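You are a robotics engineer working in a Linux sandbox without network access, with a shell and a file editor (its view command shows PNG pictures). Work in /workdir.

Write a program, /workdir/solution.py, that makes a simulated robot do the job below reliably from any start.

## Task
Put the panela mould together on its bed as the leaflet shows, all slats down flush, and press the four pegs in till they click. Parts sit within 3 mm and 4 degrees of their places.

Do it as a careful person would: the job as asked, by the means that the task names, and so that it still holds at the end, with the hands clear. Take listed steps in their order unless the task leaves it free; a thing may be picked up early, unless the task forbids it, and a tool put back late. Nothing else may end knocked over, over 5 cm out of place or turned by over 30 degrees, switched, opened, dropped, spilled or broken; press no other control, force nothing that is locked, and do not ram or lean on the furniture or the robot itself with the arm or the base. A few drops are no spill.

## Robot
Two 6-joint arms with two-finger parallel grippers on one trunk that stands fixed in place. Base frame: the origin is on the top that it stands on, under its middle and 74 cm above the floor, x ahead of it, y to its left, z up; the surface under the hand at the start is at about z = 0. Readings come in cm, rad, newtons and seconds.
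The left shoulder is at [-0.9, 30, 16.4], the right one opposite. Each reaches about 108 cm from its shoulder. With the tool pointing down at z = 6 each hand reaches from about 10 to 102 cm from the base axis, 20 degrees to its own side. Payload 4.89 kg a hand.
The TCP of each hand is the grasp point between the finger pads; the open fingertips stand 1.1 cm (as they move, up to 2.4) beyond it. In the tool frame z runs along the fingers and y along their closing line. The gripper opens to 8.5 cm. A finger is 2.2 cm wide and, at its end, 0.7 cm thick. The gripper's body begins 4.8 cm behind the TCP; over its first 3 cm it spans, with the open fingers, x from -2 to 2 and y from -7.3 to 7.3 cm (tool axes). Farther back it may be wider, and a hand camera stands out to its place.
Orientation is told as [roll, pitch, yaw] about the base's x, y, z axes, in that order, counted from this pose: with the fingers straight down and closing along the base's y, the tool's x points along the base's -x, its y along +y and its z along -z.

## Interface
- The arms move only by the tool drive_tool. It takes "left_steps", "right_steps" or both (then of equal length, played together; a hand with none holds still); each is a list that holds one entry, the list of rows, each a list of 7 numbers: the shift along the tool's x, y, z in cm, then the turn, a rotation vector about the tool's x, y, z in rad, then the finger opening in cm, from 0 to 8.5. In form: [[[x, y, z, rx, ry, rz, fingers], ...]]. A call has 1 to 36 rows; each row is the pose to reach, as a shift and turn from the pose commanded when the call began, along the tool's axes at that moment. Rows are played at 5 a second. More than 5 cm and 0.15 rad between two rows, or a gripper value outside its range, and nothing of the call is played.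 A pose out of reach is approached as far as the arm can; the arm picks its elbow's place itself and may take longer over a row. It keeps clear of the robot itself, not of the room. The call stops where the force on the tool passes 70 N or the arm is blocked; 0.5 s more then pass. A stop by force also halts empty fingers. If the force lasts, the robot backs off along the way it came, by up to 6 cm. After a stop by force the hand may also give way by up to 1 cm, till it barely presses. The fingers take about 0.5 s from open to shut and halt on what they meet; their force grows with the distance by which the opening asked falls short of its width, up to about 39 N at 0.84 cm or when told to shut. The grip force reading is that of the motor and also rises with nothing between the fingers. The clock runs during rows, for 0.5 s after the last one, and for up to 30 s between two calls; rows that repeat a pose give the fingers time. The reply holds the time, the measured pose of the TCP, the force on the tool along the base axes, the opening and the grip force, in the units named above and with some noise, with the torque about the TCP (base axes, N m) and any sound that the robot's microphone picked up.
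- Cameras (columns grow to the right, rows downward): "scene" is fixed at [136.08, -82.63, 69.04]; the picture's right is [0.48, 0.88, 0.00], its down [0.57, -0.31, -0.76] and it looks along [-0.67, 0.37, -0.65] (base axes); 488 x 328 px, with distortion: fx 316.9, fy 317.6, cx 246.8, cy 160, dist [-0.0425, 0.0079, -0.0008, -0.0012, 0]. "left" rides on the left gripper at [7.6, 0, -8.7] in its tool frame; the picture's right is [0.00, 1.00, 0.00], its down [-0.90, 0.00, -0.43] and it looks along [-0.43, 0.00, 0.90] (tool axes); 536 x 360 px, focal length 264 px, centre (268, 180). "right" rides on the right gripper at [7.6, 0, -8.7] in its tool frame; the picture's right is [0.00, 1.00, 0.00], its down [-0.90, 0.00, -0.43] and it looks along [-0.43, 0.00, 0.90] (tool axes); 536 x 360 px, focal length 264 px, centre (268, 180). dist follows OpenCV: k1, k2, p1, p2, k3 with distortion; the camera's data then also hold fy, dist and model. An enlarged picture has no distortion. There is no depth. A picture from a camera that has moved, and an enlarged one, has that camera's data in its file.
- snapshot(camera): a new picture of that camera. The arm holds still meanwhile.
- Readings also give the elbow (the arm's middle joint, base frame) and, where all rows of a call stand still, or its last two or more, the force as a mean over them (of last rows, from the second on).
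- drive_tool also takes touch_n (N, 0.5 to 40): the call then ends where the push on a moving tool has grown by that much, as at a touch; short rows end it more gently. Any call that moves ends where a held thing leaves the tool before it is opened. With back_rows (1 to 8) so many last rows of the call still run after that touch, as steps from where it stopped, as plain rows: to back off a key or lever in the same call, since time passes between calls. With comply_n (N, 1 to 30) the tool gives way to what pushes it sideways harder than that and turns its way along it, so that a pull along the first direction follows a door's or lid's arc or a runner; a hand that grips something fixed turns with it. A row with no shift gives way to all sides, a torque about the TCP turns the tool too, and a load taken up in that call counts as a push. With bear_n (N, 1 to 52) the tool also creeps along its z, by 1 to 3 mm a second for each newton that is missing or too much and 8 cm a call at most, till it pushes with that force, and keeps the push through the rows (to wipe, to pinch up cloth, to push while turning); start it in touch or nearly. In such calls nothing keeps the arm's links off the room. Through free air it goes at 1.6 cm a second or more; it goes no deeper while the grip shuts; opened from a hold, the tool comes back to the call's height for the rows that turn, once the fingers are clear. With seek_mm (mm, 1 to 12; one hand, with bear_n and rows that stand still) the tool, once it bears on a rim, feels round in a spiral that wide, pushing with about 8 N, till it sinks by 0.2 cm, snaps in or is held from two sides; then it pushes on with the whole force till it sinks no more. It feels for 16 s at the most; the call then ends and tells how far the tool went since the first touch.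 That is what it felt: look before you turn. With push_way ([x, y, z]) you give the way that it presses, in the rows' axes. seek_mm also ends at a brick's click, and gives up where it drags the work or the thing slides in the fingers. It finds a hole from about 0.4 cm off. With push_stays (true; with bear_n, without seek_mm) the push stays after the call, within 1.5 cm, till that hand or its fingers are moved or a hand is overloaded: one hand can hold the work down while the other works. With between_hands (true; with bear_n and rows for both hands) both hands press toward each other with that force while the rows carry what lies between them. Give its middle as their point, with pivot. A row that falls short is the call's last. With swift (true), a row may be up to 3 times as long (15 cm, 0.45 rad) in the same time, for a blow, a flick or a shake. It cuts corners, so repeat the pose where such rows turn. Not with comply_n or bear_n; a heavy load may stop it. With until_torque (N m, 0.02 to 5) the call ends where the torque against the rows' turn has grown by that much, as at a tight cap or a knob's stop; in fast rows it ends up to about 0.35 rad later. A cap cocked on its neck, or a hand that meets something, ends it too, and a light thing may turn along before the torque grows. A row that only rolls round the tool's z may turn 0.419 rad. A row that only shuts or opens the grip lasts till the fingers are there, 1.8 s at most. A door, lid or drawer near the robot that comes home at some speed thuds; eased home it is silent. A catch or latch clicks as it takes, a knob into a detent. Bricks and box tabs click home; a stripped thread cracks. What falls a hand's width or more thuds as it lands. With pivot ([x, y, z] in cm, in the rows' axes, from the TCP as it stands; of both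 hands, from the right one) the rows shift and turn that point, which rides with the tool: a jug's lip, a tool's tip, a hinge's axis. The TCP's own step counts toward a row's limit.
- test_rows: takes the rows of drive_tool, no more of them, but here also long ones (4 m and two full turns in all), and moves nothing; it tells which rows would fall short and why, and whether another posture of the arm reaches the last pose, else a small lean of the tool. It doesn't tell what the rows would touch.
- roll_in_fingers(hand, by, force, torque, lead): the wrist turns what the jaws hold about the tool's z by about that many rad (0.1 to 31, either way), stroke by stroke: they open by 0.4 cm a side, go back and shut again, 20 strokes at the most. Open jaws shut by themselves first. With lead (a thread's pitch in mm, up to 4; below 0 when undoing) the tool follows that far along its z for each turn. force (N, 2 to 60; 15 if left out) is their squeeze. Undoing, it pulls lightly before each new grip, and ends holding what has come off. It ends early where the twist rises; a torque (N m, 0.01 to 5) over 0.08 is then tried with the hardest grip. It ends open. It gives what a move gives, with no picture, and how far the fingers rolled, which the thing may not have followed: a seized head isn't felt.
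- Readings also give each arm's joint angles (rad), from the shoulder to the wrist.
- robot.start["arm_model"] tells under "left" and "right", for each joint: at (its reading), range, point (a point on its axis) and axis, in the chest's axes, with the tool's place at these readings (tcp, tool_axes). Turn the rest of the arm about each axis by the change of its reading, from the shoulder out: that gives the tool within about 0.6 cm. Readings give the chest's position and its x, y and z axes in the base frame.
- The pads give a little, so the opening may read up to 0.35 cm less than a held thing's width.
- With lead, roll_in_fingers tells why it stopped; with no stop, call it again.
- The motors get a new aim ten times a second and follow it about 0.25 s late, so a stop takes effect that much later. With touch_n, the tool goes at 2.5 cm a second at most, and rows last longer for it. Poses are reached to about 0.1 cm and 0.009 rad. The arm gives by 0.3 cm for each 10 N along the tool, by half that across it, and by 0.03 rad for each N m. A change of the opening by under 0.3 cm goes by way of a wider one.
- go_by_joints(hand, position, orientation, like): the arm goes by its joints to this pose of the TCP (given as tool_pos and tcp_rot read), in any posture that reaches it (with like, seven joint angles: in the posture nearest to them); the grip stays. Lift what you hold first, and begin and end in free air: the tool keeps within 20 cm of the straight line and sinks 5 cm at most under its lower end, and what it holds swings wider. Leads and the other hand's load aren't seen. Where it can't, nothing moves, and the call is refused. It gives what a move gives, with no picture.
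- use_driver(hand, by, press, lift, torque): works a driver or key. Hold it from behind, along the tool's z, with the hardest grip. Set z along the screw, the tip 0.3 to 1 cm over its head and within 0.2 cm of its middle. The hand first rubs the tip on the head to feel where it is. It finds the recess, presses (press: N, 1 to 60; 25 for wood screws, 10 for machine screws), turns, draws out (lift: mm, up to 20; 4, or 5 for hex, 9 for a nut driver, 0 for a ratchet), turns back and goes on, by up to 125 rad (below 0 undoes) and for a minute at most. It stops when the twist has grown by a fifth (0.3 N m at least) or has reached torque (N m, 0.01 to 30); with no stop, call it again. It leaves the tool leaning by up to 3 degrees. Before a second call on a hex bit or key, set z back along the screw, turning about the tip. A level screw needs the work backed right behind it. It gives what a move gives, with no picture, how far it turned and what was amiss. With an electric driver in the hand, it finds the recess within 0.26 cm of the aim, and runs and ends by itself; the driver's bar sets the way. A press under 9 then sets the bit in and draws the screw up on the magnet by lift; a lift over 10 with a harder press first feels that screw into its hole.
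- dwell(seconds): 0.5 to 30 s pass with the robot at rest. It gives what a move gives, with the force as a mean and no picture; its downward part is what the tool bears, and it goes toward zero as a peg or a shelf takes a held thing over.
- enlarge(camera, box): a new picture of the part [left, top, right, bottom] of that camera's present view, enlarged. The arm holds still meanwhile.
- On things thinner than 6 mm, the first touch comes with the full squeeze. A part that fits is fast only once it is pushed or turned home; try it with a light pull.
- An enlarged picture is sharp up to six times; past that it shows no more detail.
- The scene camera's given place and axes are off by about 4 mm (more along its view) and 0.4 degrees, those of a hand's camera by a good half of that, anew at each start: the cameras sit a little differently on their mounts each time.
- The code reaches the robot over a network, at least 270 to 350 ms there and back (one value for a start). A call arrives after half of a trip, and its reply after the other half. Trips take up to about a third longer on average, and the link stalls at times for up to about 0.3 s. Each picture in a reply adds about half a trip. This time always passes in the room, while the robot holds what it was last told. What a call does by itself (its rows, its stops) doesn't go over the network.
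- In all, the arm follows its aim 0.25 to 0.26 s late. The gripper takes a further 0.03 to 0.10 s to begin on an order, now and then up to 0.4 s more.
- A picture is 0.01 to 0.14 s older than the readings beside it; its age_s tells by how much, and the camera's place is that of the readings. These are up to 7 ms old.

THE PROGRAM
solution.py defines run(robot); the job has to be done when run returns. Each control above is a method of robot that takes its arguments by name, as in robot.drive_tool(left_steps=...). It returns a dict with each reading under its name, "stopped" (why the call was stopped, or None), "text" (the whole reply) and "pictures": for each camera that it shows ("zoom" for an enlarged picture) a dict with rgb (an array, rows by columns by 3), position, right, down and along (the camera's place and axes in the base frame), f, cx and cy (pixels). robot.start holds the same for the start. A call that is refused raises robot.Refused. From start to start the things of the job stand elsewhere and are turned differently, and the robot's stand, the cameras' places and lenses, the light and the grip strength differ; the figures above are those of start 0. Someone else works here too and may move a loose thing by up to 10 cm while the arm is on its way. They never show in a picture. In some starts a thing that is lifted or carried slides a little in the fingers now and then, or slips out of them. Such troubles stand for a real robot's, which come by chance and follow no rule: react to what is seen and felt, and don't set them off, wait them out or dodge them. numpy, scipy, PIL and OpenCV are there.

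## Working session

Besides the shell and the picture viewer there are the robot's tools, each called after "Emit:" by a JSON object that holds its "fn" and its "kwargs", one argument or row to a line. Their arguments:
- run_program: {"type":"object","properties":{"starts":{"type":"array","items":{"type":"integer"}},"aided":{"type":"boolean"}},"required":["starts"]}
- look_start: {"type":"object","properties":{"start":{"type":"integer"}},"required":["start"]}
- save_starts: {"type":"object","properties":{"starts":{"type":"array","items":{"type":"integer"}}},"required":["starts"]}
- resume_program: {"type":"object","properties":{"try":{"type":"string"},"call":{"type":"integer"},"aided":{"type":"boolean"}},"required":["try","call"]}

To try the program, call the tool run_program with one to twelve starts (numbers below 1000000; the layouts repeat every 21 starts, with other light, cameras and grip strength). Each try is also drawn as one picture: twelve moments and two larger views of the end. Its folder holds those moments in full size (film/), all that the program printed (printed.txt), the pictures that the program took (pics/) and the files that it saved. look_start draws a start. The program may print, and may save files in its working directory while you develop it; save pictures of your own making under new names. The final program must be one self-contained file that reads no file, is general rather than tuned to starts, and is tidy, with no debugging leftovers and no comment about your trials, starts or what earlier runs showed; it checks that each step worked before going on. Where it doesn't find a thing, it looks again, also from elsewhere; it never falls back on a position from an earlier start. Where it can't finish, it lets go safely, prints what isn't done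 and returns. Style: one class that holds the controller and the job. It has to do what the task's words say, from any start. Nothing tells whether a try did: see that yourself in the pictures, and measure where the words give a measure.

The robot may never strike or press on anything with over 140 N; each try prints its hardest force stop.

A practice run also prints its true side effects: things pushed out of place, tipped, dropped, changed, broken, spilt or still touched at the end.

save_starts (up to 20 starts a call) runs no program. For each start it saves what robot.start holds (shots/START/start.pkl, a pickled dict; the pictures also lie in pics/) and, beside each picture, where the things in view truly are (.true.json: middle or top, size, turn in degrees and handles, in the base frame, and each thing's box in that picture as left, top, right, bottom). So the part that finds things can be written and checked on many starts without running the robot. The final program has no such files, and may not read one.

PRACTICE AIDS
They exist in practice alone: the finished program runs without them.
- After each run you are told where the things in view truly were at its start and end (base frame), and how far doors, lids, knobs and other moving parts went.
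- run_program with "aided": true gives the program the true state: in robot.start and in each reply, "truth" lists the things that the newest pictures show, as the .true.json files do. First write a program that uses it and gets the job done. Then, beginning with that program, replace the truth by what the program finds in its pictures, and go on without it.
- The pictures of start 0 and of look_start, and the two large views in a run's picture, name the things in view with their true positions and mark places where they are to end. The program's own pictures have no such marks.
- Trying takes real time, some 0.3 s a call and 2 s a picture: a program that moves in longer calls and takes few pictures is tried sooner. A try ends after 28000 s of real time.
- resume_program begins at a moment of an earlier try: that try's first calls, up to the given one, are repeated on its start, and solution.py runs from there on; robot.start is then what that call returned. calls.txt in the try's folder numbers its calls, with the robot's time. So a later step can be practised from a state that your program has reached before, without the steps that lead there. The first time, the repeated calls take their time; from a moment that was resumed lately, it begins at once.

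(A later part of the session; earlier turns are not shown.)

View /workdir/runs/003_start3/pics/000_scene.png

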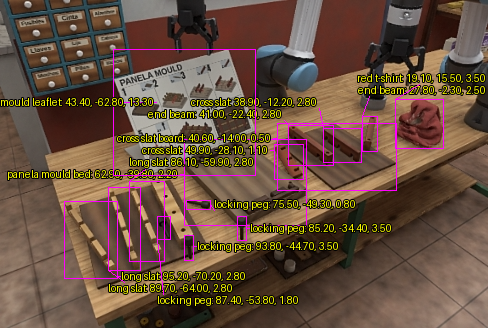

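```bash
cd /workdir; cat > base.py <<'E'
import numpy as np, json
from scipy.spatial.transform import Rotation as Rot
R0=np.diag([-1.,1,-1])
def rpy2R(r): return Rot.from_euler('xyz',r).as_matrix()@R0
def R2rpy(R): return Rot.from_matrix(R@R0).as_euler('xyz')
def rz(a): return Rot.from_euler('z',a).as_matrix()
def ry(a): return Rot.from_euler('y',a).as_matrix()
def rx(a): return Rot.from_euler('x',a).as_matrix()
D=np.pi/180
class B:
    def __init__(s,robot):
        s.r=robot; s.last=robot.start; s.g={'left':8.5,'right':8.5}
    def pose(s,h): return np.array(s.last[h+'_tool_pos']),rpy2R(s.last[h+'_tcp_rot'])
    def move(s,h,p,R,g=None,step=4,rstep=.13,**k):
        if g is not None: s.g[h]=g
        p0,Ra=s.pose(h); d=Ra.T@(np.array(p)-p0); w=Rot.from_matrix(Ra.T@R).as_rotvec()
        n=int(max(1,np.ceil(np.linalg.norm(d)/step),np.ceil(np.linalg.norm(w)/rstep)))
        rows=[[*(d*(i+1)/n),*(w*(i+1)/n),s.g[h]] for i in range(n)]
        rows=[[float(x) for x in r] for r in rows]
        s.last=s.r.drive_tool(**{h+'_steps':[rows]},**k)
        return s.last
E
cat base.py > solution.py; cat >> solution.py <<'E'
def run(robot):
    b=B(robot)
    print(dir(robot))
    r=robot.enlarge(camera='scene',box=[110,45,260,175]); print(r['text'],r.keys(),{k:v for k,v in r['pictures']['zoom'].items() if k!='rgb'},r['pictures']['zoom']['rgb'].shape)
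    T=robot.start['truth']; print(T)
    r=b.move('right',[60,-50,36],rz(0)@R0); print(r['text'],r['pictures'].keys())
    r=b.move('right',[66,-37,30],rz(-135*D)@ry(-30*D)@R0); print(r['text'])
    r=robot.snapshot(camera='right'); print(r['text'])
    for bx in ([100,0,300,134],[250,0,450,134],[100,100,300,234],[250,100,450,234]):
        robot.enlarge(camera='right',box=bx)
    r=b.move('right',[66,-37,16],rz(-135*D)@ry(10*D)@R0); print(r['text'])
    r=robot.snapshot(camera='right'); print(r['text'])
    print(robot.test_rows(right_steps=[[[0,50,0,0,0,0,8]]]))
E
```

```text
(no output)
```

Emit:
{"fn": "run_program", "kwargs": {
  "starts": [5],
  "aided": true
}}

```text
start 5: the program ran to its end; ended at 13 s after 11 calls; force stops 0; side effects: none; picture: runs/004_start5/film.png
truly, at the start (base frame, cm): panela mould bed middle [62.2, -39.6, 2.2], turned 136.0 degrees; long slat middle [93.4, -66.4, 2.8], turned -135.0 degrees; long slat middle [82.7, -73.2, 2.8], turned 45.0 degrees; long slat middle [76.7, -68.4, 2.8], turned -137.0 degrees; cross slat middle [55.8, -15.4, 2.8], turned 43.0 degrees; end beam middle [28.0, -7.1, 1.8], turned 59.0 degrees; cross slat middle [44.4, -20.0, 2.8], turned 46.0 degrees; end beam middle [41.0, -17.2, 2.8], turned -134.0 degrees; locking peg middle [70.3, -65.6, 3.5], turned -90.0 degrees; locking peg middle [87.0, -39.7, 3.5], turned -175.0 degrees; locking peg middle [76.2, -52.2, 1.8], turned -31.0 degrees; locking peg middle [73.6, -27.6, 3.5], turned 129.0 degrees; mould leaflet middle [37.7, -55.7, 13.3], turned 147.0 degrees; cross slat board middle [42.2, -16.3, 0.5], turned 137.0 degrees; red t-shirt middle [19.1, 15.5, 3.5]
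truly, at the end (base frame, cm): panela mould bed middle [62.2, -39.6, 2.2], turned 136.0 degrees; long slat middle [93.4, -66.4, 2.8], turned -135.0 degrees; long slat middle [82.7, -73.2, 2.8], turned 45.0 degrees; long slat middle [76.7, -68.4, 2.8], turned -137.0 degrees; cross slat middle [55.8, -15.4, 2.8], turned 43.0 degrees; end beam middle [28.0, -7.1, 1.8], turned 59.0 degrees; cross slat middle [44.4, -20.0, 2.8], turned 46.0 degrees; end beam middle [41.0, -17.2, 2.8], turned -134.0 degrees; locking peg middle [70.3, -65.6, 3.5], turned -90.0 degrees; locking peg middle [87.0, -39.7, 3.5], turned -175.0 degrees; locking peg middle [76.2, -52.2, 1.8], turned -31.0 degrees; locking peg middle [73.6, -27.6, 3.5], turned 129.0 degrees; long slat board middle [86.6, -59.7, 2.3], turned 135.0 degrees; mould leaflet middle [37.7, -55.7, 13.3], turned 147.0 degrees; cross slat board middle [42.2, -16.3, 0.5], turned 137.0 degrees; red t-shirt middle [19.1, 15.5, 3.5]
 hand would fall short: row 1 (row 1: joint 3 at its end (1 is at the shoulder); short by 9.6 cm and 0.0 rad; no clear posture reaches the last pose from here)', 'right hand would fall short': 'row 1 (row 1: joint 3 at its end (1 is at the shoulder); short by 9.6 cm and 0.0 rad; no clear posture reaches the last pose from here)', 'truth': [{'name': 'panela mould bed', 'centre': [62.2, -39.6, 2.2], 'size': [31.0, 22.4, 4.4], 'yaw': 136.0, 'tilt': 0, 'foot_top_z': [0.0, 4.4]}, {'name': 'long slat', 'centre': [93.4, -66.4, 2.8], 'size': [28.0, 1.2, 3.6], 'yaw': -135.0, 'tilt': 0, 'foot_top_z': [1.0, 4.6]}, {'name': 'long slat', 'centre': [82.7, -73.2, 2.8], 'size': [28.0, 1.2, 3.6], 'yaw': 45.0, 'tilt': 0, 'foot_top_z': [1.0, 4.6]}, {'name': 'long slat', 'centre': [76.7, -68.4, 2.8], 'size': [28.0, 1.2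, 3.6], 'yaw': -137.0, 'tilt': 0, 'foot_top_z': [1.0, 4.6]}, {'name': 'cross slat', 'centre': [55.8, -15.4, 2.8], 'size': [17.0, 1.2, 3.6], 'yaw': 43.0, 'tilt': 0, 'foot_top_z': [1.0, 4.6]}, {'name': 'end beam', 'centre': [28.0, -7.1, 1.8], 'size': [21.0, 2.2, 3.6], 'yaw': 59.0, 'tilt': 0, 'foot_top_z': [0.0, 3.6]}, {'name': 'cross slat', 'centre': [44.4, -20.0, 2.8], 'size': [17.0, 1.2, 3.6], 'yaw': 46.0, 'tilt': 0, 'foot_top_z': [1.0, 4.6]}, {'name': 'end beam', 'centre': [41.0, -17.2, 2.8], 'size': [21.0, 2.2, 3.6], 'yaw': -134.0, 'tilt': 0, 'foot_top_z': [1.0, 4.6]}, {'name': 'locking peg', 'centre': [70.3, -65.6, 3.5], 'size': [2.0, 2.0, 7.0], 'yaw': -90.0, 'tilt': 0, 'foot_top_z': [0.0, 7.0]}, {'name': 'locking peg', 'centre': [87.0, -39.7, 3.5], 'size': [2.0, 2.0, 7.0], 'yaw': -175.0, 'tilt': 0, 'foot_top_z': [0.0, 7.0]}, {'name': 'locking peg', 'centre': [76.2, -52.2, 1.8], 'size': [2.0, 2.0, 7.0], 'yaw': -31.0, 'tilt': 83, 'foot_top_z': [0.0, 3.6]}, {'name': 'locking peg', 'centre': [73.6, -27.6, 3.5], 'size': [2.0, 2.0, 7.0], 'yaw': 129.0, 'tilt': 0, 'foot_top_z': [0.0, 7.0]}, {'name': 'long slat board', 'centre': [86.6, -59.7, 2.3], 'size': [26.0, 30.0, 4.6], 'yaw': 135.0, 'tilt': 0, 'foot_top_z': [0.0, 4.6]}, {'name': 'mould leaflet', 'centre': [37.7, -55.7, 13.3], 'size': [42.0, 19.3, 26.5], 'yaw': 147.0, 'tilt': 0, 'foot_top_z': [0.0, 26.5]}, {'name': 'cross slat board', 'centre': [42.2, -16.3, 0.5], 'size': [26.0, 30.0, 1.0], 'yaw': 137.0, 'tilt': 0, 'foot_top_z': [0.0, 1.0]}, {'name': 'red t-shirt', 'centre': [19.1, 15.5, 3.5], 'corners': [[23.7, 7.5, 1.1], [30.2, 17.5, 0.9], [13.8, 24.0, 0.4], [8.3, 13.9, 3.1]], 'top_z': 12.0}], 'pictures': {}}
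```

```bash
cd /workdir/runs/004_start5; ls -R . | head -80; cut -c1-700 printed.txt | grep -v '^left' | head -90; cat calls.txt | cut -c1-200
```

```text
.:
calls.txt
film
film.png
pics
printed.txt
solution.py

./film:
00_0s.png
01_0s.png
02_7s.png
03_7s.png
04_7s.png
05_7s.png
06_13s.png
07_13s.png
08_13s.png
09_13s.png
10_13s.png
11_13s.png

./pics:
000_left.json
000_left.png
000_right.json
000_right.png
000_scene.json
000_scene.png
001_zoom.json
001_zoom.png
005_right.json
005_right.png
006_zoom.json
006_zoom.png
007_zoom.json
007_zoom.png
008_zoom.json
008_zoom.png
009_zoom.json
009_zoom.png
011_right.json
011_right.png
['Refused', '__class__', '__delattr__', '__dict__', '__dir__', '__doc__', '__eq__', '__firstlineno__', '__format__', '__ge__', '__getattr__', '__getattribute__', '__getstate__', '__gt__', '__hash__', '__init__', '__init_subclass__', '__le__', '__lt__', '__module__', '__ne__', '__new__', '__reduce__', '__reduce_ex__', '__repr__', '__setattr__', '__sizeof__', '__static_attributes__', '__str__', '__subclasshook__', '__weakref__', '_answer', '_n', 'start']
2.51 times; it has an f, cx and cy of its own dict_keys(['stopped', 'text', '2.51 times; it has an f, cx and cy of its own', 'truth', 'pictures']) {'position': array([149.59, -21.28,  73.94]), 'right': array([-0.1995,  0.9799,  0.    ]), 'down': array([ 0.583 ,  0.1187, -0.8037]), 'along': array([-0.7876, -0.1604, -0.595 ]), 'f': 1067.4, 'cx': 399.9, 'cy': 289.7, 'age_s': 0.125} (327, 488, 3)
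[{'name': 'panela mould bed', 'centre': [62.2, -39.6, 2.2], 'size': [31.0, 22.4, 4.4], 'yaw': 136.0, 'tilt': 0, 'foot_top_z': [0.0, 4.4]}, {'name': 'long slat', 'centre': [93.4, -66.4, 2.8], 'size': [28.0, 1.2, 3.6], 'yaw': -135.0, 'tilt': 0, 'foot_top_z': [1.0, 4.6]}, {'name': 'long slat', 'centre': [82.7, -73.2, 2.8], 'size': [28.0, 1.2, 3.6], 'yaw': 45.0, 'tilt': 0, 'foot_top_z': [1.0, 4.6]}, {'name': 'long slat', 'centre': [76.7, -68.4, 2.8], 'size': [28.0, 1.2, 3.6], 'yaw': -137.0, 'tilt': 0, 'foot_top_z': [1.0, 4.6]}, {'name': 'cross slat', 'centre': [55.8, -15.4, 2.8], 'size': [17.0, 1.2, 3.6], 'yaw': 43.0, 'tilt': 0, 'foot_top_z': [1.0, 4.6]}, {'name': 'end beam', 'centre': [28.0, -7
time_s: 2.5
right_tool_pos: [60.29, -50.09, 36.04]
right_tcp_rot: [0.0, 0.004, 0.0]
right_ft_force: [0.0, 0.2, -0.8]
right_wrist_torque: [0.01, 0.01, 0.03]
right_gripper_width: 8.52
right_grip_force: 0.1
right_joint angles: [-0.394, 0.098, 0.0, 1.433, 1.527, 1.573, -0.394]
right_elbow: [10.15, -42.8, 58.59]
right joints allow a turn about the tool's z of: [3.316, -2.618]
chest position: [-0.01, -0.0, 16.4]
chest axes: [[1.0, 0.0001, 0.0], [-0.0001, 1.0, 0.0], [0.0, 0.0, 1.0]] dict_keys([])
time_s: 7.1
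right_tool_pos: [65.71, -36.85, 30.0]
right_tcp_rot: [0.007, -0.518, -2.358]
right_ft_force: [-0.8, -0.5, -0.1]
right_wrist_torque: [0.01, -0.01, 0.03]
right_gripper_width: 8.52
right_grip_force: 0.1
right_joint angles: [0.005, 0.48, 0.0, 1.073, 1.173, 1.932, 2.431]
right_elbow: [25.46, -41.45, 53.78]
right joints allow a turn about the tool's z of: [0.524, -5.411]
chest position: [-0.01, -0.0, 16.4]
chest axes: [[1.0, 0.0001, 0.0], [-0.0001, 1.0, 0.0], [0.0, 0.0, 1.0]]
taken
time_s: 11.9
right_tool_pos: [65.86, -37.02, 16.02]
right_tcp_rot: [-0.005, 0.171, -2.354]
right_ft_force: [0.1, -0.3, 0.5]
right_wrist_torque: [0.02, 0.02, 0.03]
right_gripper_width: 8.52
right_grip_force: 0.1
right_joint angles: [-0.202, 0.26, 0.0, 1.801, 2.152, 1.424, 2.159]
right_elbow: [16.93, -43.5, 57.54]
right joints allow a turn about the tool's z of: [0.873, -5.236]
chest position: [-0.01, -0.0, 16.4]
chest axes: [[1.0, -0.0001, 0.0], [0.0001, 1.0, 0.0], [0.0, 0.0, 1.0]]
taken
{'stopped': None, 'text': 'right hand would fall short: row 1 (row 1: joint 3 at its end (1 is at the shoulder); short by 9.6 cm and 0.0 rad; no clear posture reaches the last pose from here)', 'right hand would fall short': 'row 1 (row 1: joint 3 at its end (1 is at the shoulder); short by 9.6 cm and 0.0 rad; no clear posture reaches the last pose from here)', 'truth': [{'name': 'panela mould bed', 'centre': [62.2, -39.6, 2.2], 'size': [31.0, 22.4, 4.4], 'yaw': 136.0, 'tilt': 0, 'foot_top_z': [0.0, 4.4]}, {'name': 'long slat', 'centre': [93.4, -66.4, 2.8], 'size': [28.0, 1.2, 3.6], 'yaw': -135.0, 'tilt': 0, 'foot_top_z': [1.0, 4.6]}, {'name': 'long slat', 'centre': [82.7, -73.2, 2.8], 'size
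1 0.3 s enlarge
2 2.5 s drive_tool
3 7.1 s drive_tool
4 7.5 s snapshot
5 8.0 s enlarge
6 8.6 s enlarge
7 9.1 s enlarge
8 9.7 s enlarge
9 11.9 s drive_tool
10 12.3 s snapshot
11 12.8 s test_rows
```

View /workdir/runs/004_start5/pics/001_zoom.png

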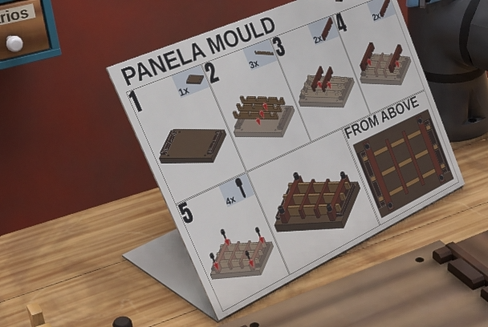

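```bash
cd /workdir; cat > mont.py <<'E'
import sys
from PIL import Image
out=sys.argv[1]; nc=int(sys.argv[2]); sc=float(sys.argv[3]); fs=sys.argv[4:]
I=[Image.open(f).convert('RGB') for f in fs]; I=[i.resize((int(i.width*sc),int(i.height*sc)),Image.LANCZOS) for i in I]
w=max(i.width for i in I);h=max(i.height for i in I)
W=Image.new('RGB',(w*nc,h*((len(I)+nc-1)//nc)))
for k,i in enumerate(I): W.paste(i,((k%nc)*w,(k//nc)*h))
W.save(out)
E
P=runs/004_start5/pics; python3 mont.py v/a.png 3 1 $P/005_right.png $P/00[6-9]_zoom.png $P/011_right.png; cat $P/006_zoom.json
```

```text
{"position": [73.37, -29.12, 33.74], "right": [0.7097, -0.7045, 0.0048], "down": [-0.4055, -0.4029, 0.8205], "along": [-0.5761, -0.5842, -0.5716], "f": 707.1, "cx": 450.2, "cy": 482.4, "age_s": 0.105}
```

View /workdir/v/a.png

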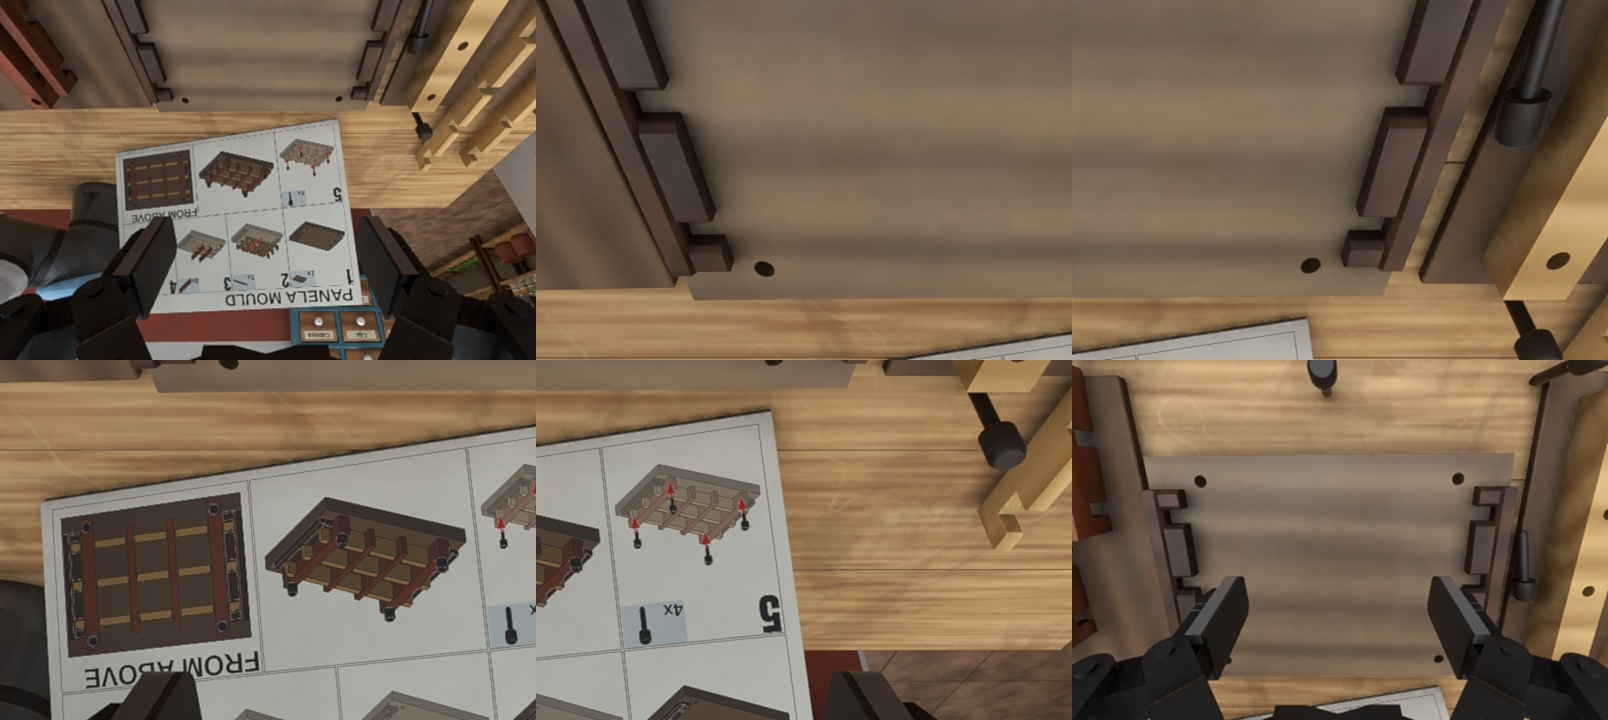

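```bash
cd /workdir; cat > kin.py <<'E'
import numpy as np, pickle
from base import *
def fk(m,q):
    R=np.eye(3);t=np.zeros(3);pts=[]
    for a,p,d in zip(m['axis'],m['point'],np.array(q)-m['at']):
        a=np.array(a);p=np.array(p); pts.append(R@p+t)
        Q=Rot.from_rotvec(a*d).as_matrix(); t=t+R@(p-Q@p); R=R@Q
    return R@m['tcp']+t+[0,0,16.4],R@np.array(m['tool_axes']).T,np.array(pts)+[0,0,16.4]
def ik(h,p,R):
    sg=1 if h=='right' else -1
    M=np.diag([1,sg,1.]);p=M@p;R=M@R@M
    w=p-24.2*R[:,2]-[6,-42,16.4]
    r=np.hypot(w[0],w[1])
    if r<14: return None
    q0=np.arctan2(w[1],w[0])-np.arcsin(13.4/r)
    f=np.array([np.cos(q0),np.sin(q0),0]);n=np.array([-f[1],f[0],0])
    o=np.cross(R[:,2],n);o/=np.linalg.norm(o)
    q5=np.arccos(np.clip(-R[:,2]@n,-1,1))
    u=w-10*o;x,z=u@f,u[2]
    c=(x*x+z*z-42.5**2-39.2**2)/(2*42.5*39.2)
    if abs(c)>1: return None
    q3=np.arccos(c);q1=np.arctan2(x,z)-np.arctan2(39.2*np.sin(q3),42.5+39.2*c)
    q4=q1+q3+np.pi/2-np.arctan2(o@f,o[2]); q4=(q4+1.35)%(2*np.pi)-1.35
    q6=np.arctan2(o@R[:,1],-o@R[:,0])
    return np.array([q0,q1,0,q3,q4,q5,q6])
CAMP=np.array([7.6,0,-8.7]);CAMR=np.array([[0,1,0],[-.9029,0,-.4298],[-.4298,0,.9029]]).T
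def look(target,dist,az,el):
    "camera at dist from the target, heading az, looking down by el"
    al=np.array([np.cos(az)*np.cos(el),np.sin(az)*np.cos(el),-np.sin(el)])
    ri=np.array([-np.sin(az),np.cos(az),0]); C=np.array([ri,np.cross(al,ri),al]).T
    R=C@CAMR.T; R=Rot.from_matrix(R).as_matrix()
    return np.array(target)-dist*al-R@CAMP,R
if __name__=='__main__':
    s=pickle.load(open('shots/5/start.pkl','rb'))
    for h in('left','right'):
        m=s['arm_model'][h]
        for i in range(5):
            q=np.array(m['at'])+np.random.uniform(-.5,.5,7);q[2]=0
            p,R,_=fk(m,q);print(np.round(ik(h,p,R)-q,3))
    print(ik('right',np.array([65.86,-37.02,16.02]),rpy2R([-0.005,0.171,-2.354])))
    print(look([0,0,0],20,0,64.5*D))
E
python3 kin.py
```

```text
[-0.     0.     0.     0.    -0.    -0.275  0.   ]
[ 0.     0.     0.     0.    -0.    -0.561  0.   ]
[ 0.     0.     0.    -0.    -0.    -0.365  0.   ]
[-0.    0.    0.    0.   -0.   -0.12  0.  ]
[ 0.     0.     0.    -0.    -0.     0.469  0.   ]
[ 0.    -0.     0.     0.     0.    -0.865  0.   ]
[ 0.    -0.     0.     0.     0.    -0.179  0.   ]
[ 0.   -0.    0.   -0.   -0.    0.09  0.  ]
[ 0.    -0.     0.    -0.    -0.     0.518  0.   ]
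[ 0.    -0.     0.     0.     0.     0.571  0.   ]
[-0.20235825  0.26079688  0.          1.80141819  2.15248557  1.71631134
  2.15779712]
(array([-1.00346145,  0.        ,  9.35761603]), array([[-9.99999698e-01,  0.00000000e+00,  7.77331021e-04],
       [ 0.00000000e+00,  1.00000000e+00,  0.00000000e+00],
       [-7.77331021e-04,  0.00000000e+00, -9.99999698e-01]]))
```

```bash
cd /workdir; sed -i 's/q5=np.arccos(np.clip(-R\[:,2\]@n,-1,1))/q5=np.arccos(np.clip(R[:,2]@n,-1,1))/' kin.py; python3 kin.py | head -3
cat > ex.py <<'E'
def split(R):
    z=-R[:,2]; ax=np.cross([0,0,1],z); s=np.linalg.norm(ax)
    v=ax/max(s,1e-9)*np.arctan2(s,z[2]); Y=Rot.from_rotvec(-v).as_matrix()@R@R0
    return v,np.arctan2(Y[1,0],Y[0,0])
def join(v,y): return Rot.from_rotvec(v).as_matrix()@rz(y)@R0
class E(B):
    def goto(s,h,p,R,g=None):
        if g is not None: s.g[h]=g
        p0,Ra=s.pose(h); v0,y0=split(Ra); v1,y1=split(R); sg=1 if h=='right' else -1
        qa,qb=ik(h,p0,Ra),ik(h,np.array(p),R)
        if qb is None: print('unreachable',p); return False
        want=sg*((qb[0]-qa[0])-(qb[6]-qa[6])); dy=(y1-y0-want+np.pi)%(2*np.pi)-np.pi+want
        n=int(max(1,np.ceil(np.linalg.norm(p-p0)/4.5),np.ceil((abs(dy)+np.linalg.norm(v1-v0))/.14)))
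        P=[(p0+(p-p0)*t,join(v0+(v1-v0)*t,y0+dy*t)) for t in np.arange(1,n+1)/n]
        pc,Rc=p0,Ra
        while P:
            c,P=P[:20],P[20:]
            rows=[[float(x) for x in (*(Rc.T@(a-pc)),*Rot.from_matrix(Rc.T@b).as_rotvec(),s.g[h])] for a,b in c]
            if not P: rows.append(rows[-1])
            s.last=s.r.drive_tool(**{h+'_steps':[rows]}); pc,Rc=c[-1]
            if s.last['stopped']: print('STOP',s.last['stopped'])
        return True
    def view(s,h,t,dist,az,el,zooms=(),snap=True):
        p,R=look(t,dist,az*D,el*D)
        if not s.goto(h,p,R): return
        if snap: s.r.snapshot(camera=h)
        for (x,y,k) in zooms:
            s.r.enlarge(camera=h,box=[int(x-268/k),int(y-180/k),int(x+268/k),int(y+180/k)])
E
cat > mk.sh <<'E'
(cat base.py; sed -e '/^from base/d' -e '/^if __name__/,$d' kin.py; cat ex.py; cat) > solution.py
E
sh mk.sh <<'E'
def run(robot):
    b=E(robot); T=robot.start['truth']
    g=lambda n:[t for t in T if t['name']==n]
    bed=g('panela mould bed')[0]; c=np.array(bed['centre']); y=bed['yaw']*D
    u=np.array([np.cos(y),np.sin(y),0]);v=np.array([-u[1],u[0],0])
    b.goto('left',np.array([30,25,32.]),R0)
    b.goto('right',np.array([55,-45,36.]),R0)
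    Z=[(268,180,3)]
    b.view('right',c,36,45,88,[(268,180,1.6)])
    for su in(1,-1):
        for sv in (1,-1):
            b.view('right',c+su*13*u+sv*7*v,27,45,88,Z)
    b.view('right',c-13*u,30,-45,45,Z+[(200,180,5),(336,180,5)])
    b.view('right',c-13*u+6*v,30,-90,45,Z)
    for t in T:
        if t['name'] in('cross slat','end beam') and t['tilt']>80:
            b.view('right',np.array(t['centre']),30,t['yaw']-90,88,[(268,180,2),(220,180,5),(316,180,5)])
    t=g('end beam')[0]
    b.view('right',np.array(t['centre']),30,-45,80,[(268,180,2),(200,180,5)])
    if bed['yaw']>0:
        b.view('right',np.array([66,-19,3.5]),28,30,40,[(268,180,3.5)])
        b.view('right',np.array([70,-58,1.8]),28,-50,70,[(268,180,3.5)])
        b.view('right',np.array([85,-57,3]),30,-45,45,[(268,180,2),(180,180,5)])
        b.view('right',np.array([85,-57,3]),30,-45,70,[(268,180,2),(180,180,5)])
E
```

```text
[-0.  0.  0.  0. -0.  0.  0.]
[-0.  0.  0. -0. -0.  0.  0.]
[ 0.  0.  0. -0. -0.  0.  0.]
```

Emit:
{"fn": "run_program", "kwargs": {
  "starts": [4,11],
  "aided": true
}}

```text
start 4: the program ran to its end; ended at 57 s after 48 calls; force stops 0; side effects: none; picture: runs/005_start4/film.png
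truly, at the start (base frame, cm): panela mould bed middle [60.7, -39.5, 2.2], turned 136.0 degrees; long slat middle [75.6, -72.3, 1.8], turned 134.0 degrees; long slat middle [93.5, -64.6, 2.8], turned -130.0 degrees; long slat middle [84.9, -56.9, 2.8], turned -136.0 degrees; cross slat middle [28.5, -5.5, 0.6], turned 46.0 degrees; end beam middle [42.9, -20.4, 2.8], turned 49.0 degrees; cross slat middle [43.8, -12.1, 2.8], turned 36.0 degrees; end beam middle [33.2, -10.9, 2.8], turned -133.0 degrees; locking peg middle [65.8, -19.4, 3.5], turned -64.0 degrees; locking peg middle [93.2, -73.8, 3.5], turned 128.0 degrees; locking peg middle [89.0, -59.4, 1.8], turned 106.0 degrees; locking peg middle [69.7, -58.1, 1.8], turned 125.0 degrees; mould leaflet middle [49.3, -65.8, 13.3], turned 138.0 degrees; cross slat board middle [39.4, -16.8, 0.5], turned 137.0 degrees; red t-shirt middle [19.1, 15.5, 3.5]
truly, at the end (base frame, cm): panela mould bed middle [60.7, -39.5, 2.2], turned 136.0 degrees; long slat middle [75.6, -72.3, 1.8], turned 134.0 degrees; long slat middle [93.5, -64.6, 2.8], turned -130.0 degrees; long slat middle [84.9, -56.9, 2.8], turned -136.0 degrees; cross slat middle [28.5, -5.5, 0.6], turned 46.0 degrees; end beam middle [42.9, -20.4, 2.8], turned 49.0 degrees; cross slat middle [43.8, -12.1, 2.8], turned 36.0 degrees; end beam middle [33.2, -10.9, 2.8], turned -133.0 degrees; locking peg middle [65.8, -19.4, 3.5], turned -64.0 degrees; locking peg middle [93.2, -73.8, 3.5], turned 128.0 degrees; locking peg middle [89.0, -59.4, 1.8], turned 106.0 degrees; locking peg middle [69.7, -58.1, 1.8], turned 125.0 degrees; long slat board middle [85.9, -58.0, 2.3], turned 134.0 degrees; red t-shirt middle [19.1, 15.5, 3.5]; mould leaflet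 middle [49.3, -65.8, 13.3], turned 138.0 degrees

start 11: the program ran to its end; ended at 41 s after 34 calls; force stops 0; side effects: none; picture: runs/005_start11/film.png
truly, at the start (base frame, cm): panela mould bed middle [62.3, -39.7, 2.2], turned -42.0 degrees; long slat middle [95.6, -66.5, 2.8], turned -134.0 degrees; long slat middle [91.7, -62.7, 2.8], turned -134.0 degrees; long slat middle [85.2, -61.0, 2.8], turned -137.0 degrees; cross slat middle [53.8, -12.4, 2.8], turned 54.0 degrees; end beam middle [32.4, 2.6, 1.1], turned 45.0 degrees; cross slat middle [35.0, -11.1, 2.8], turned -127.0 degrees; end beam middle [40.5, -21.7, 2.8], turned 53.0 degrees; locking peg middle [66.3, -63.1, 3.5], turned 52.0 degrees; locking peg middle [78.6, -51.6, 1.4], turned -79.0 degrees; locking peg middle [76.0, -55.5, 1.8], turned -41.0 degrees; locking peg middle [83.0, -32.7, 3.5], turned -129.0 degrees; mould leaflet middle [47.1, -66.3, 13.3], turned 127.0 degrees; cross slat board middle [40.1, -13.3, 0.5], turned 142.0 degrees
truly, at the end (base frame, cm): panela mould bed middle [62.3, -39.7, 2.2], turned -42.0 degrees; long slat middle [95.6, -66.5, 2.8], turned -134.0 degrees; long slat middle [91.7, -62.7, 2.8], turned -134.0 degrees; long slat middle [85.2, -61.0, 2.8], turned -137.0 degrees; cross slat middle [53.8, -12.4, 2.8], turned 54.0 degrees; end beam middle [32.4, 2.6, 1.1], turned 45.0 degrees; cross slat middle [35.0, -11.1, 2.8], turned -127.0 degrees; end beam middle [40.5, -21.7, 2.8], turned 53.0 degrees; locking peg middle [66.3, -63.1, 3.5], turned 52.0 degrees; locking peg middle [78.6, -51.6, 1.4], turned -79.0 degrees; locking peg middle [76.0, -55.5, 1.8], turned -41.0 degrees; locking peg middle [83.0, -32.7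, 3.5], turned -129.0 degrees; red t-shirt middle [19.1, 15.5, 3.5]; cross slat board middle [40.1, -13.3, 0.5], turned 142.0 degrees
```

```bash
cd /workdir; ls runs/005_start4/pics/*.png runs/005_start11/pics/*.png | xargs -n1 basename | tr '\n' ' '; cat runs/005_start4/printed.txt; P=runs/005_start4/pics; python3 mont.py v/a.png 3 1 $(ls $P/*zoom.png | head -9); python3 mont.py v/b.png 3 1 $(ls $P/*zoom.png | tail -n +10)
```

```text
000_left.png 000_right.png 000_scene.png 005_right.png 006_zoom.png 008_right.png 009_zoom.png 012_right.png 013_zoom.png 015_right.png 016_zoom.png 019_right.png 020_zoom.png 023_right.png 024_zoom.png 025_zoom.png 026_zoom.png 028_right.png 030_zoom.png 032_right.png 033_zoom.png 034_zoom.png 036_zoom.png 038_right.png 039_zoom.png 040_zoom.png 000_left.png 000_right.png 000_scene.png 005_right.png 006_zoom.png 008_right.png 009_zoom.png 012_right.png 013_zoom.png 015_right.png 016_zoom.png 019_right.png 020_zoom.png 022_right.png 024_zoom.png 025_zoom.png 026_zoom.png 028_right.png 029_zoom.png 032_right.png 033_zoom.png 034_zoom.png 035_zoom.png 037_right.png 038_zoom.png 039_zoom.png 042_right.png 043_zoom.png 045_right.png 046_zoom.png 049_right.png 050_zoom.png 051_zoom.png 054_right.png 055_zoom.png 056_zoom.png 
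```

View /workdir/v/a.png

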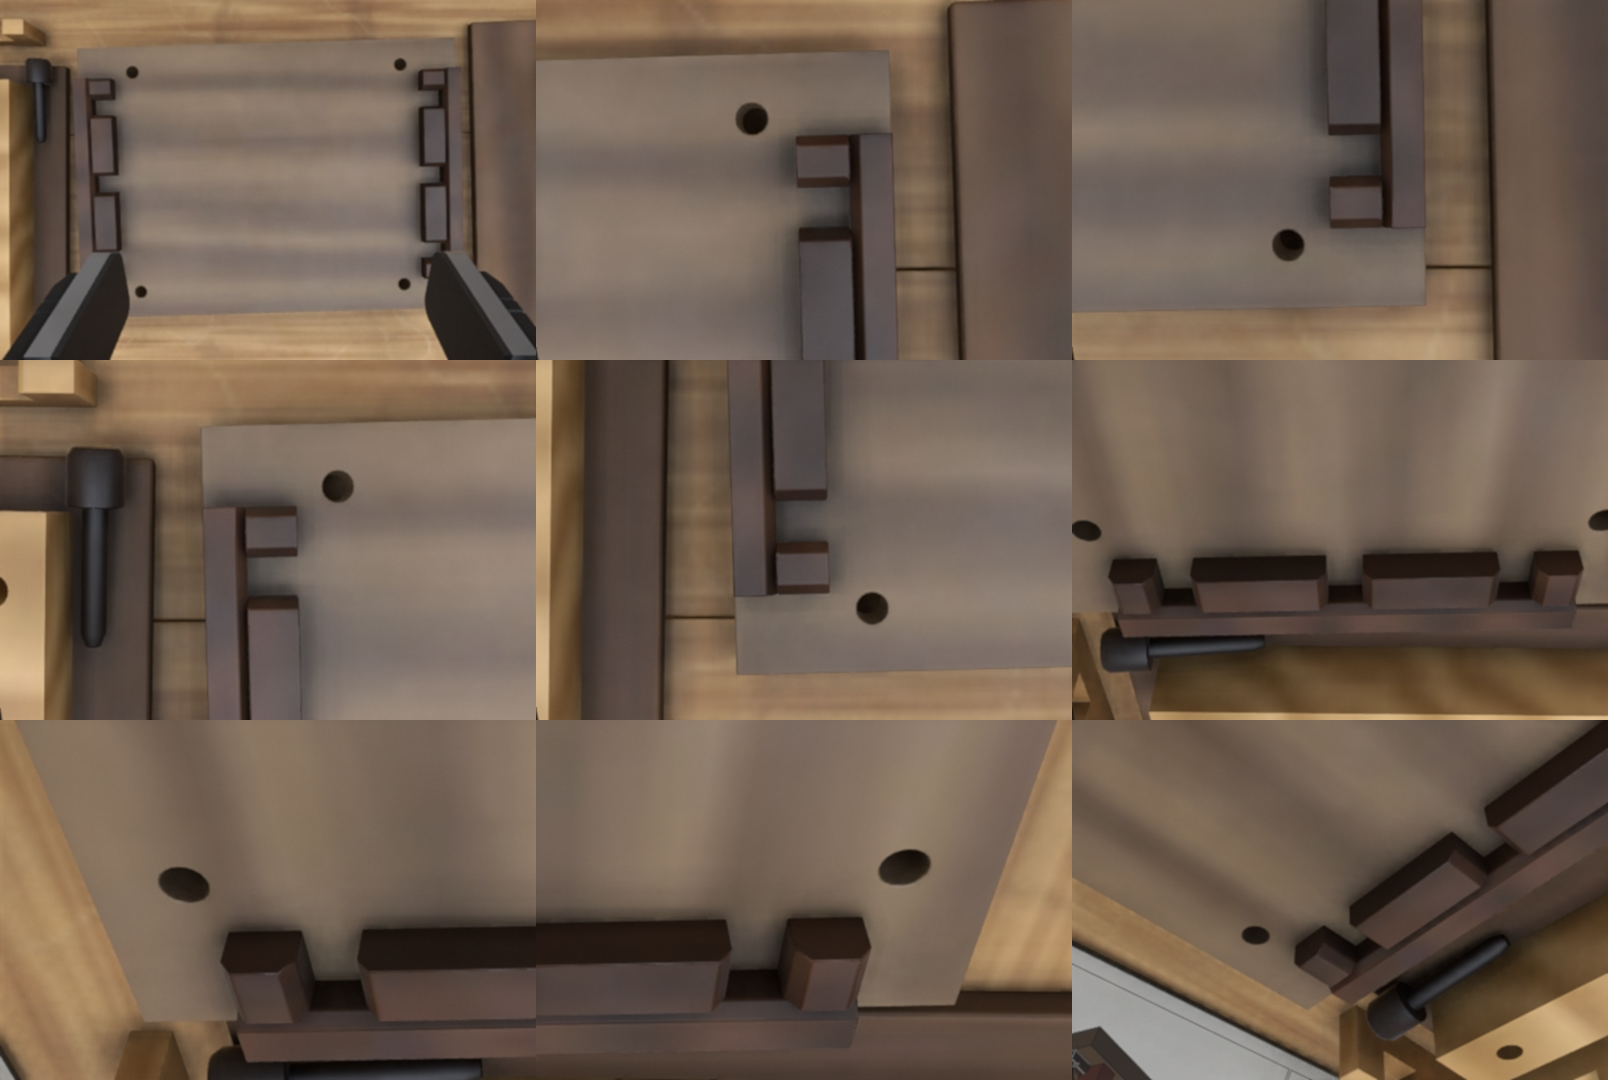

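View /workdir/v/b.png

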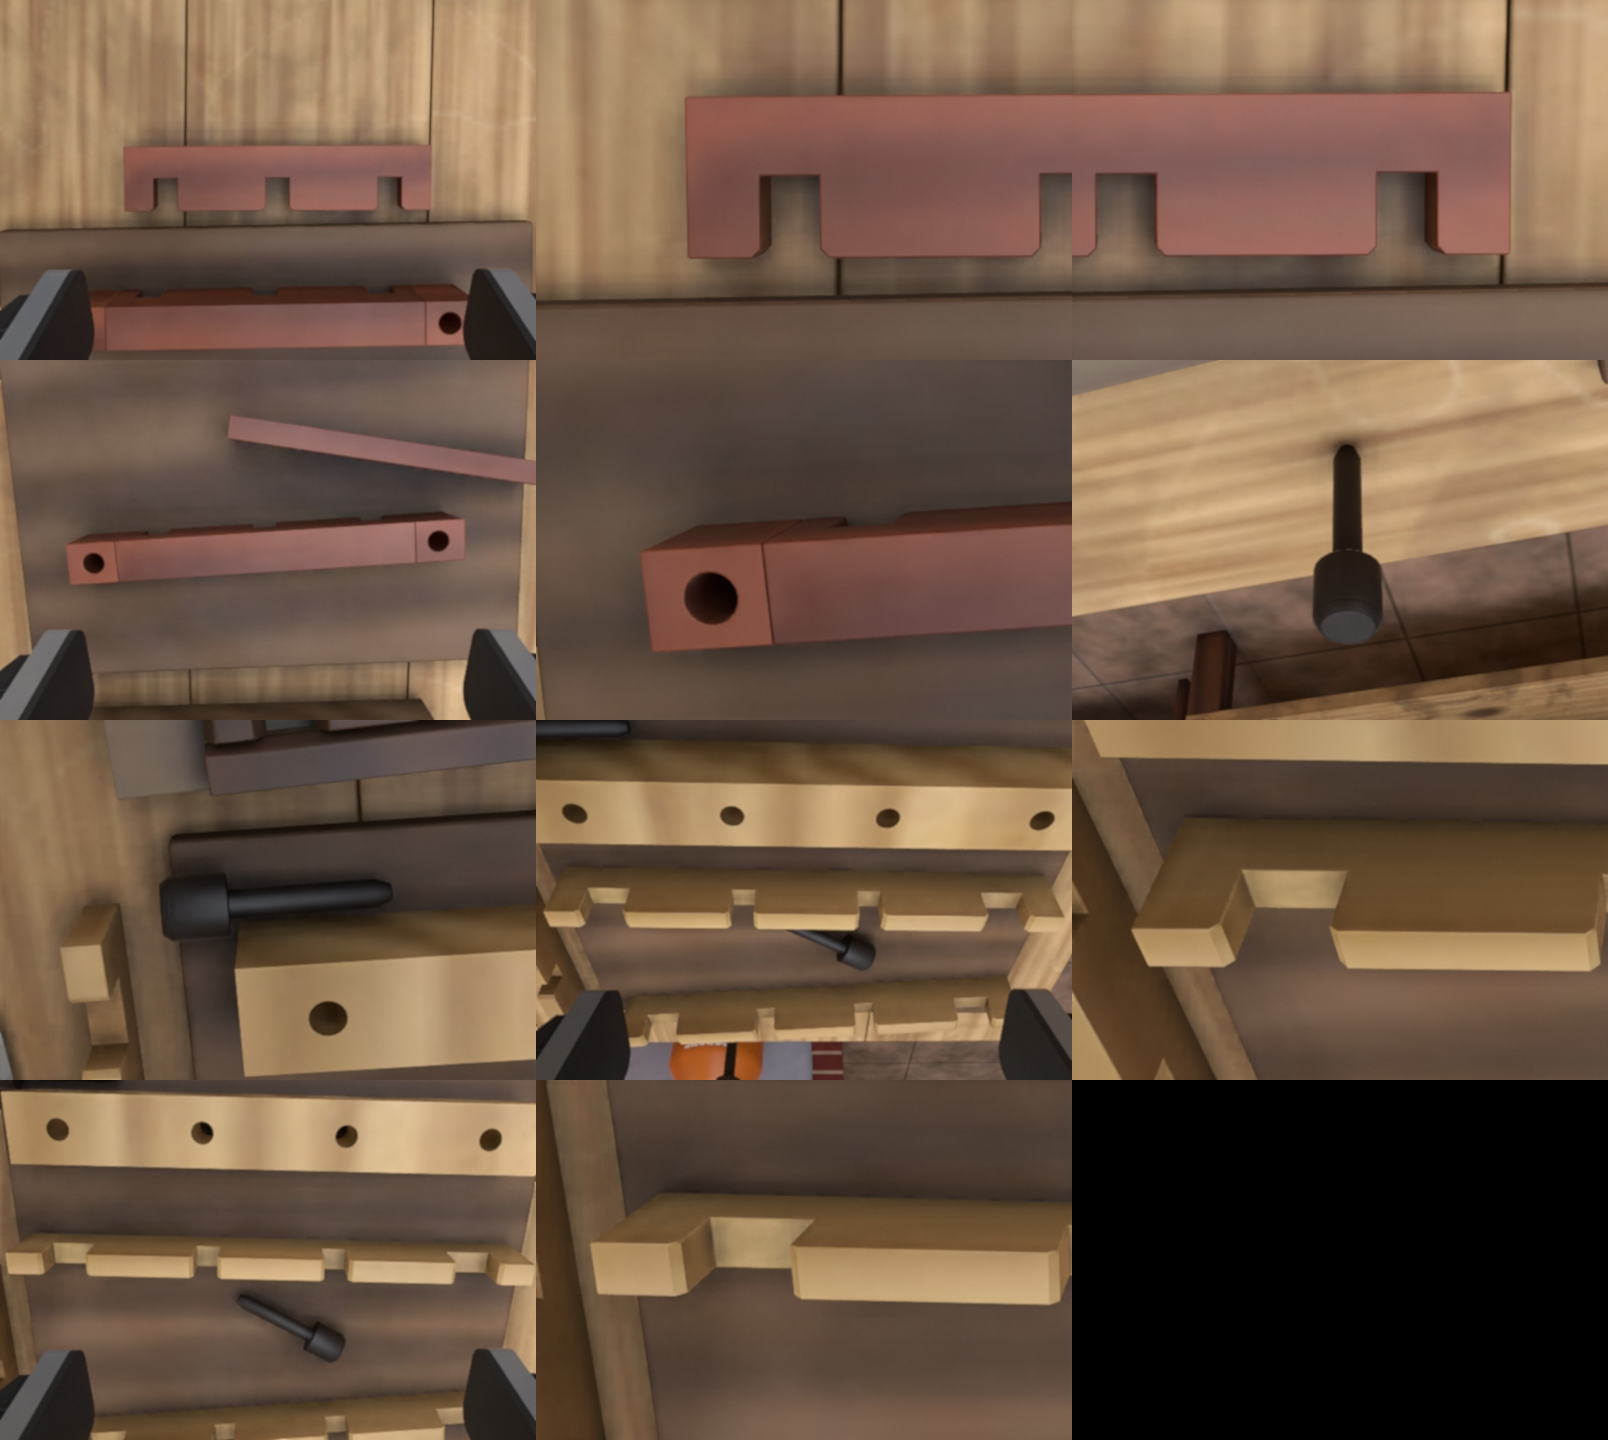

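```bash
cd /workdir; cat > pv.py <<'E'
import numpy as np, json, cv2, glob
def load(f):
    p=json.load(open(f[:-4]+'.json')); p={k:(np.array(v) if isinstance(v,list) else v) for k,v in p.items()}
    p['rgb']=cv2.imread(f)[:,:,::-1].copy(); return p
def proj(p,X):
    d=np.asarray(X)-p['position']; z=d@p['along']; x=d@p['right']/z; y=d@p['down']/z
    if 'dist' in p:
        k1,k2,p1,p2,k3=p['dist']; r=x*x+y*y; s=1+k1*r+k2*r*r+k3*r**3
        x,y=x*s+2*p1*x*y+p2*(r+2*x*x),y*s+p1*(r+2*y*y)+2*p2*x*y
    return np.stack([p['f']*x+p['cx'],p.get('fy',p['f'])*y+p['cy']],-1)
def ray(p,u,v):
    d=p['along']+(u-p['cx'])/p['f']*p['right']+(v-p['cy'])/p['f']*p['down']; return d/np.linalg.norm(d)
def hit(p,u,v,z):
    d=ray(p,u,v); return p['position']+d*(z-p['position'][2])/d[2]
def tri(L):
    A=np.zeros((3,3));b=np.zeros(3)
    for p,u,v in L:
        d=ray(p,u,v);M=np.eye(3)-np.outer(d,d);A+=M;b+=M@p['position']
    return np.linalg.solve(A,b)
def ortho(p,o,U,V,ur,vr,s=40,grid=True):
    us=np.arange(ur[0],ur[1],1/s);vs=np.arange(vr[0],vr[1],1/s)
    X=np.array(o)+us[None,:,None]*np.array(U)+vs[:,None,None]*np.array(V)
    m=(proj(p,X)-.5).astype(np.float32); I=cv2.remap(p['rgb'],m[...,0],m[...,1],cv2.INTER_CUBIC)
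    if grid:
        for k in range(int(np.ceil(ur[0])),int(ur[1])+1):
            x=int(round((k-ur[0])*s)); I[::4,min(x,I.shape[1]-1)]=(0,255,255); cv2.putText(I,str(k),(x+2,12),0,.4,(255,255,255))
        for k in range(int(np.ceil(vr[0])),int(vr[1])+1):
            y=int(round((k-vr[0])*s)); I[min(y,I.shape[0]-1),::4]=(0,255,255); cv2.putText(I,str(k),(2,y+12),0,.4,(255,255,255))
    return I
def save(f,I): cv2.imwrite(f,I[:,:,::-1])
E
P=runs/005_start4/pics; ls $P/*zoom.png | xargs -n1 basename | tr '\n' ' '; python3 - <<'E'
from pv import *
P='runs/005_start4/pics/'
Z=[load(f) for f in sorted(glob.glob(P+'*zoom.png'))]
print(len(Z))
# holes
H=[tri([(Z[0],400,64),(Z[1],751-536,118)]),tri([(Z[0],404,284),(Z[2],1288-1072,245)]),tri([(Z[0],132,72),(Z[3],338,486-360),(Z[5],1086-1072,530-360),(Z[6],184,884-720),(Z[8],1255-1072,935-720)]),tri([(Z[0],141,291),(Z[4],872-536,608-360),(Z[7],904-536,867-720)])]
print(np.round(H,2)); H=np.array(H); print(np.linalg.norm(H[0]-H[1]),np.linalg.norm(H[0]-H[2]),np.linalg.norm(H[3]-H[2]),np.linalg.norm(H[3]-H[1]),H.mean(0))
print('tooth top corner',tri([(Z[3],296,548-360),(Z[6],295,972-720)]), 'tooth bottom',hit(Z[6],300,931-720,3))
E
```

```text
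006_zoom.png 009_zoom.png 013_zoom.png 016_zoom.png 020_zoom.png 024_zoom.png 025_zoom.png 026_zoom.png 029_zoom.png 033_zoom.png 034_zoom.png 035_zoom.png 038_zoom.png 039_zoom.png 043_zoom.png 046_zoom.png 050_zoom.png 051_zoom.png 055_zoom.png 056_zoom.png 20
[[ 46.35 -38.26   3.31]
 [ 58.91 -25.04   3.28]
 [ 62.38 -53.4    3.39]
 [ 74.8  -40.25   3.39]]
18.23630606487606 22.04326235752625 18.08749012493918 21.99756977043763 [ 60.60951007 -39.23847016   3.34298636]
tooth top corner [ 64.86070393 -52.91045531   4.53020593] tooth bottom [ 65.17635724 -53.20699061   3.        ]
```

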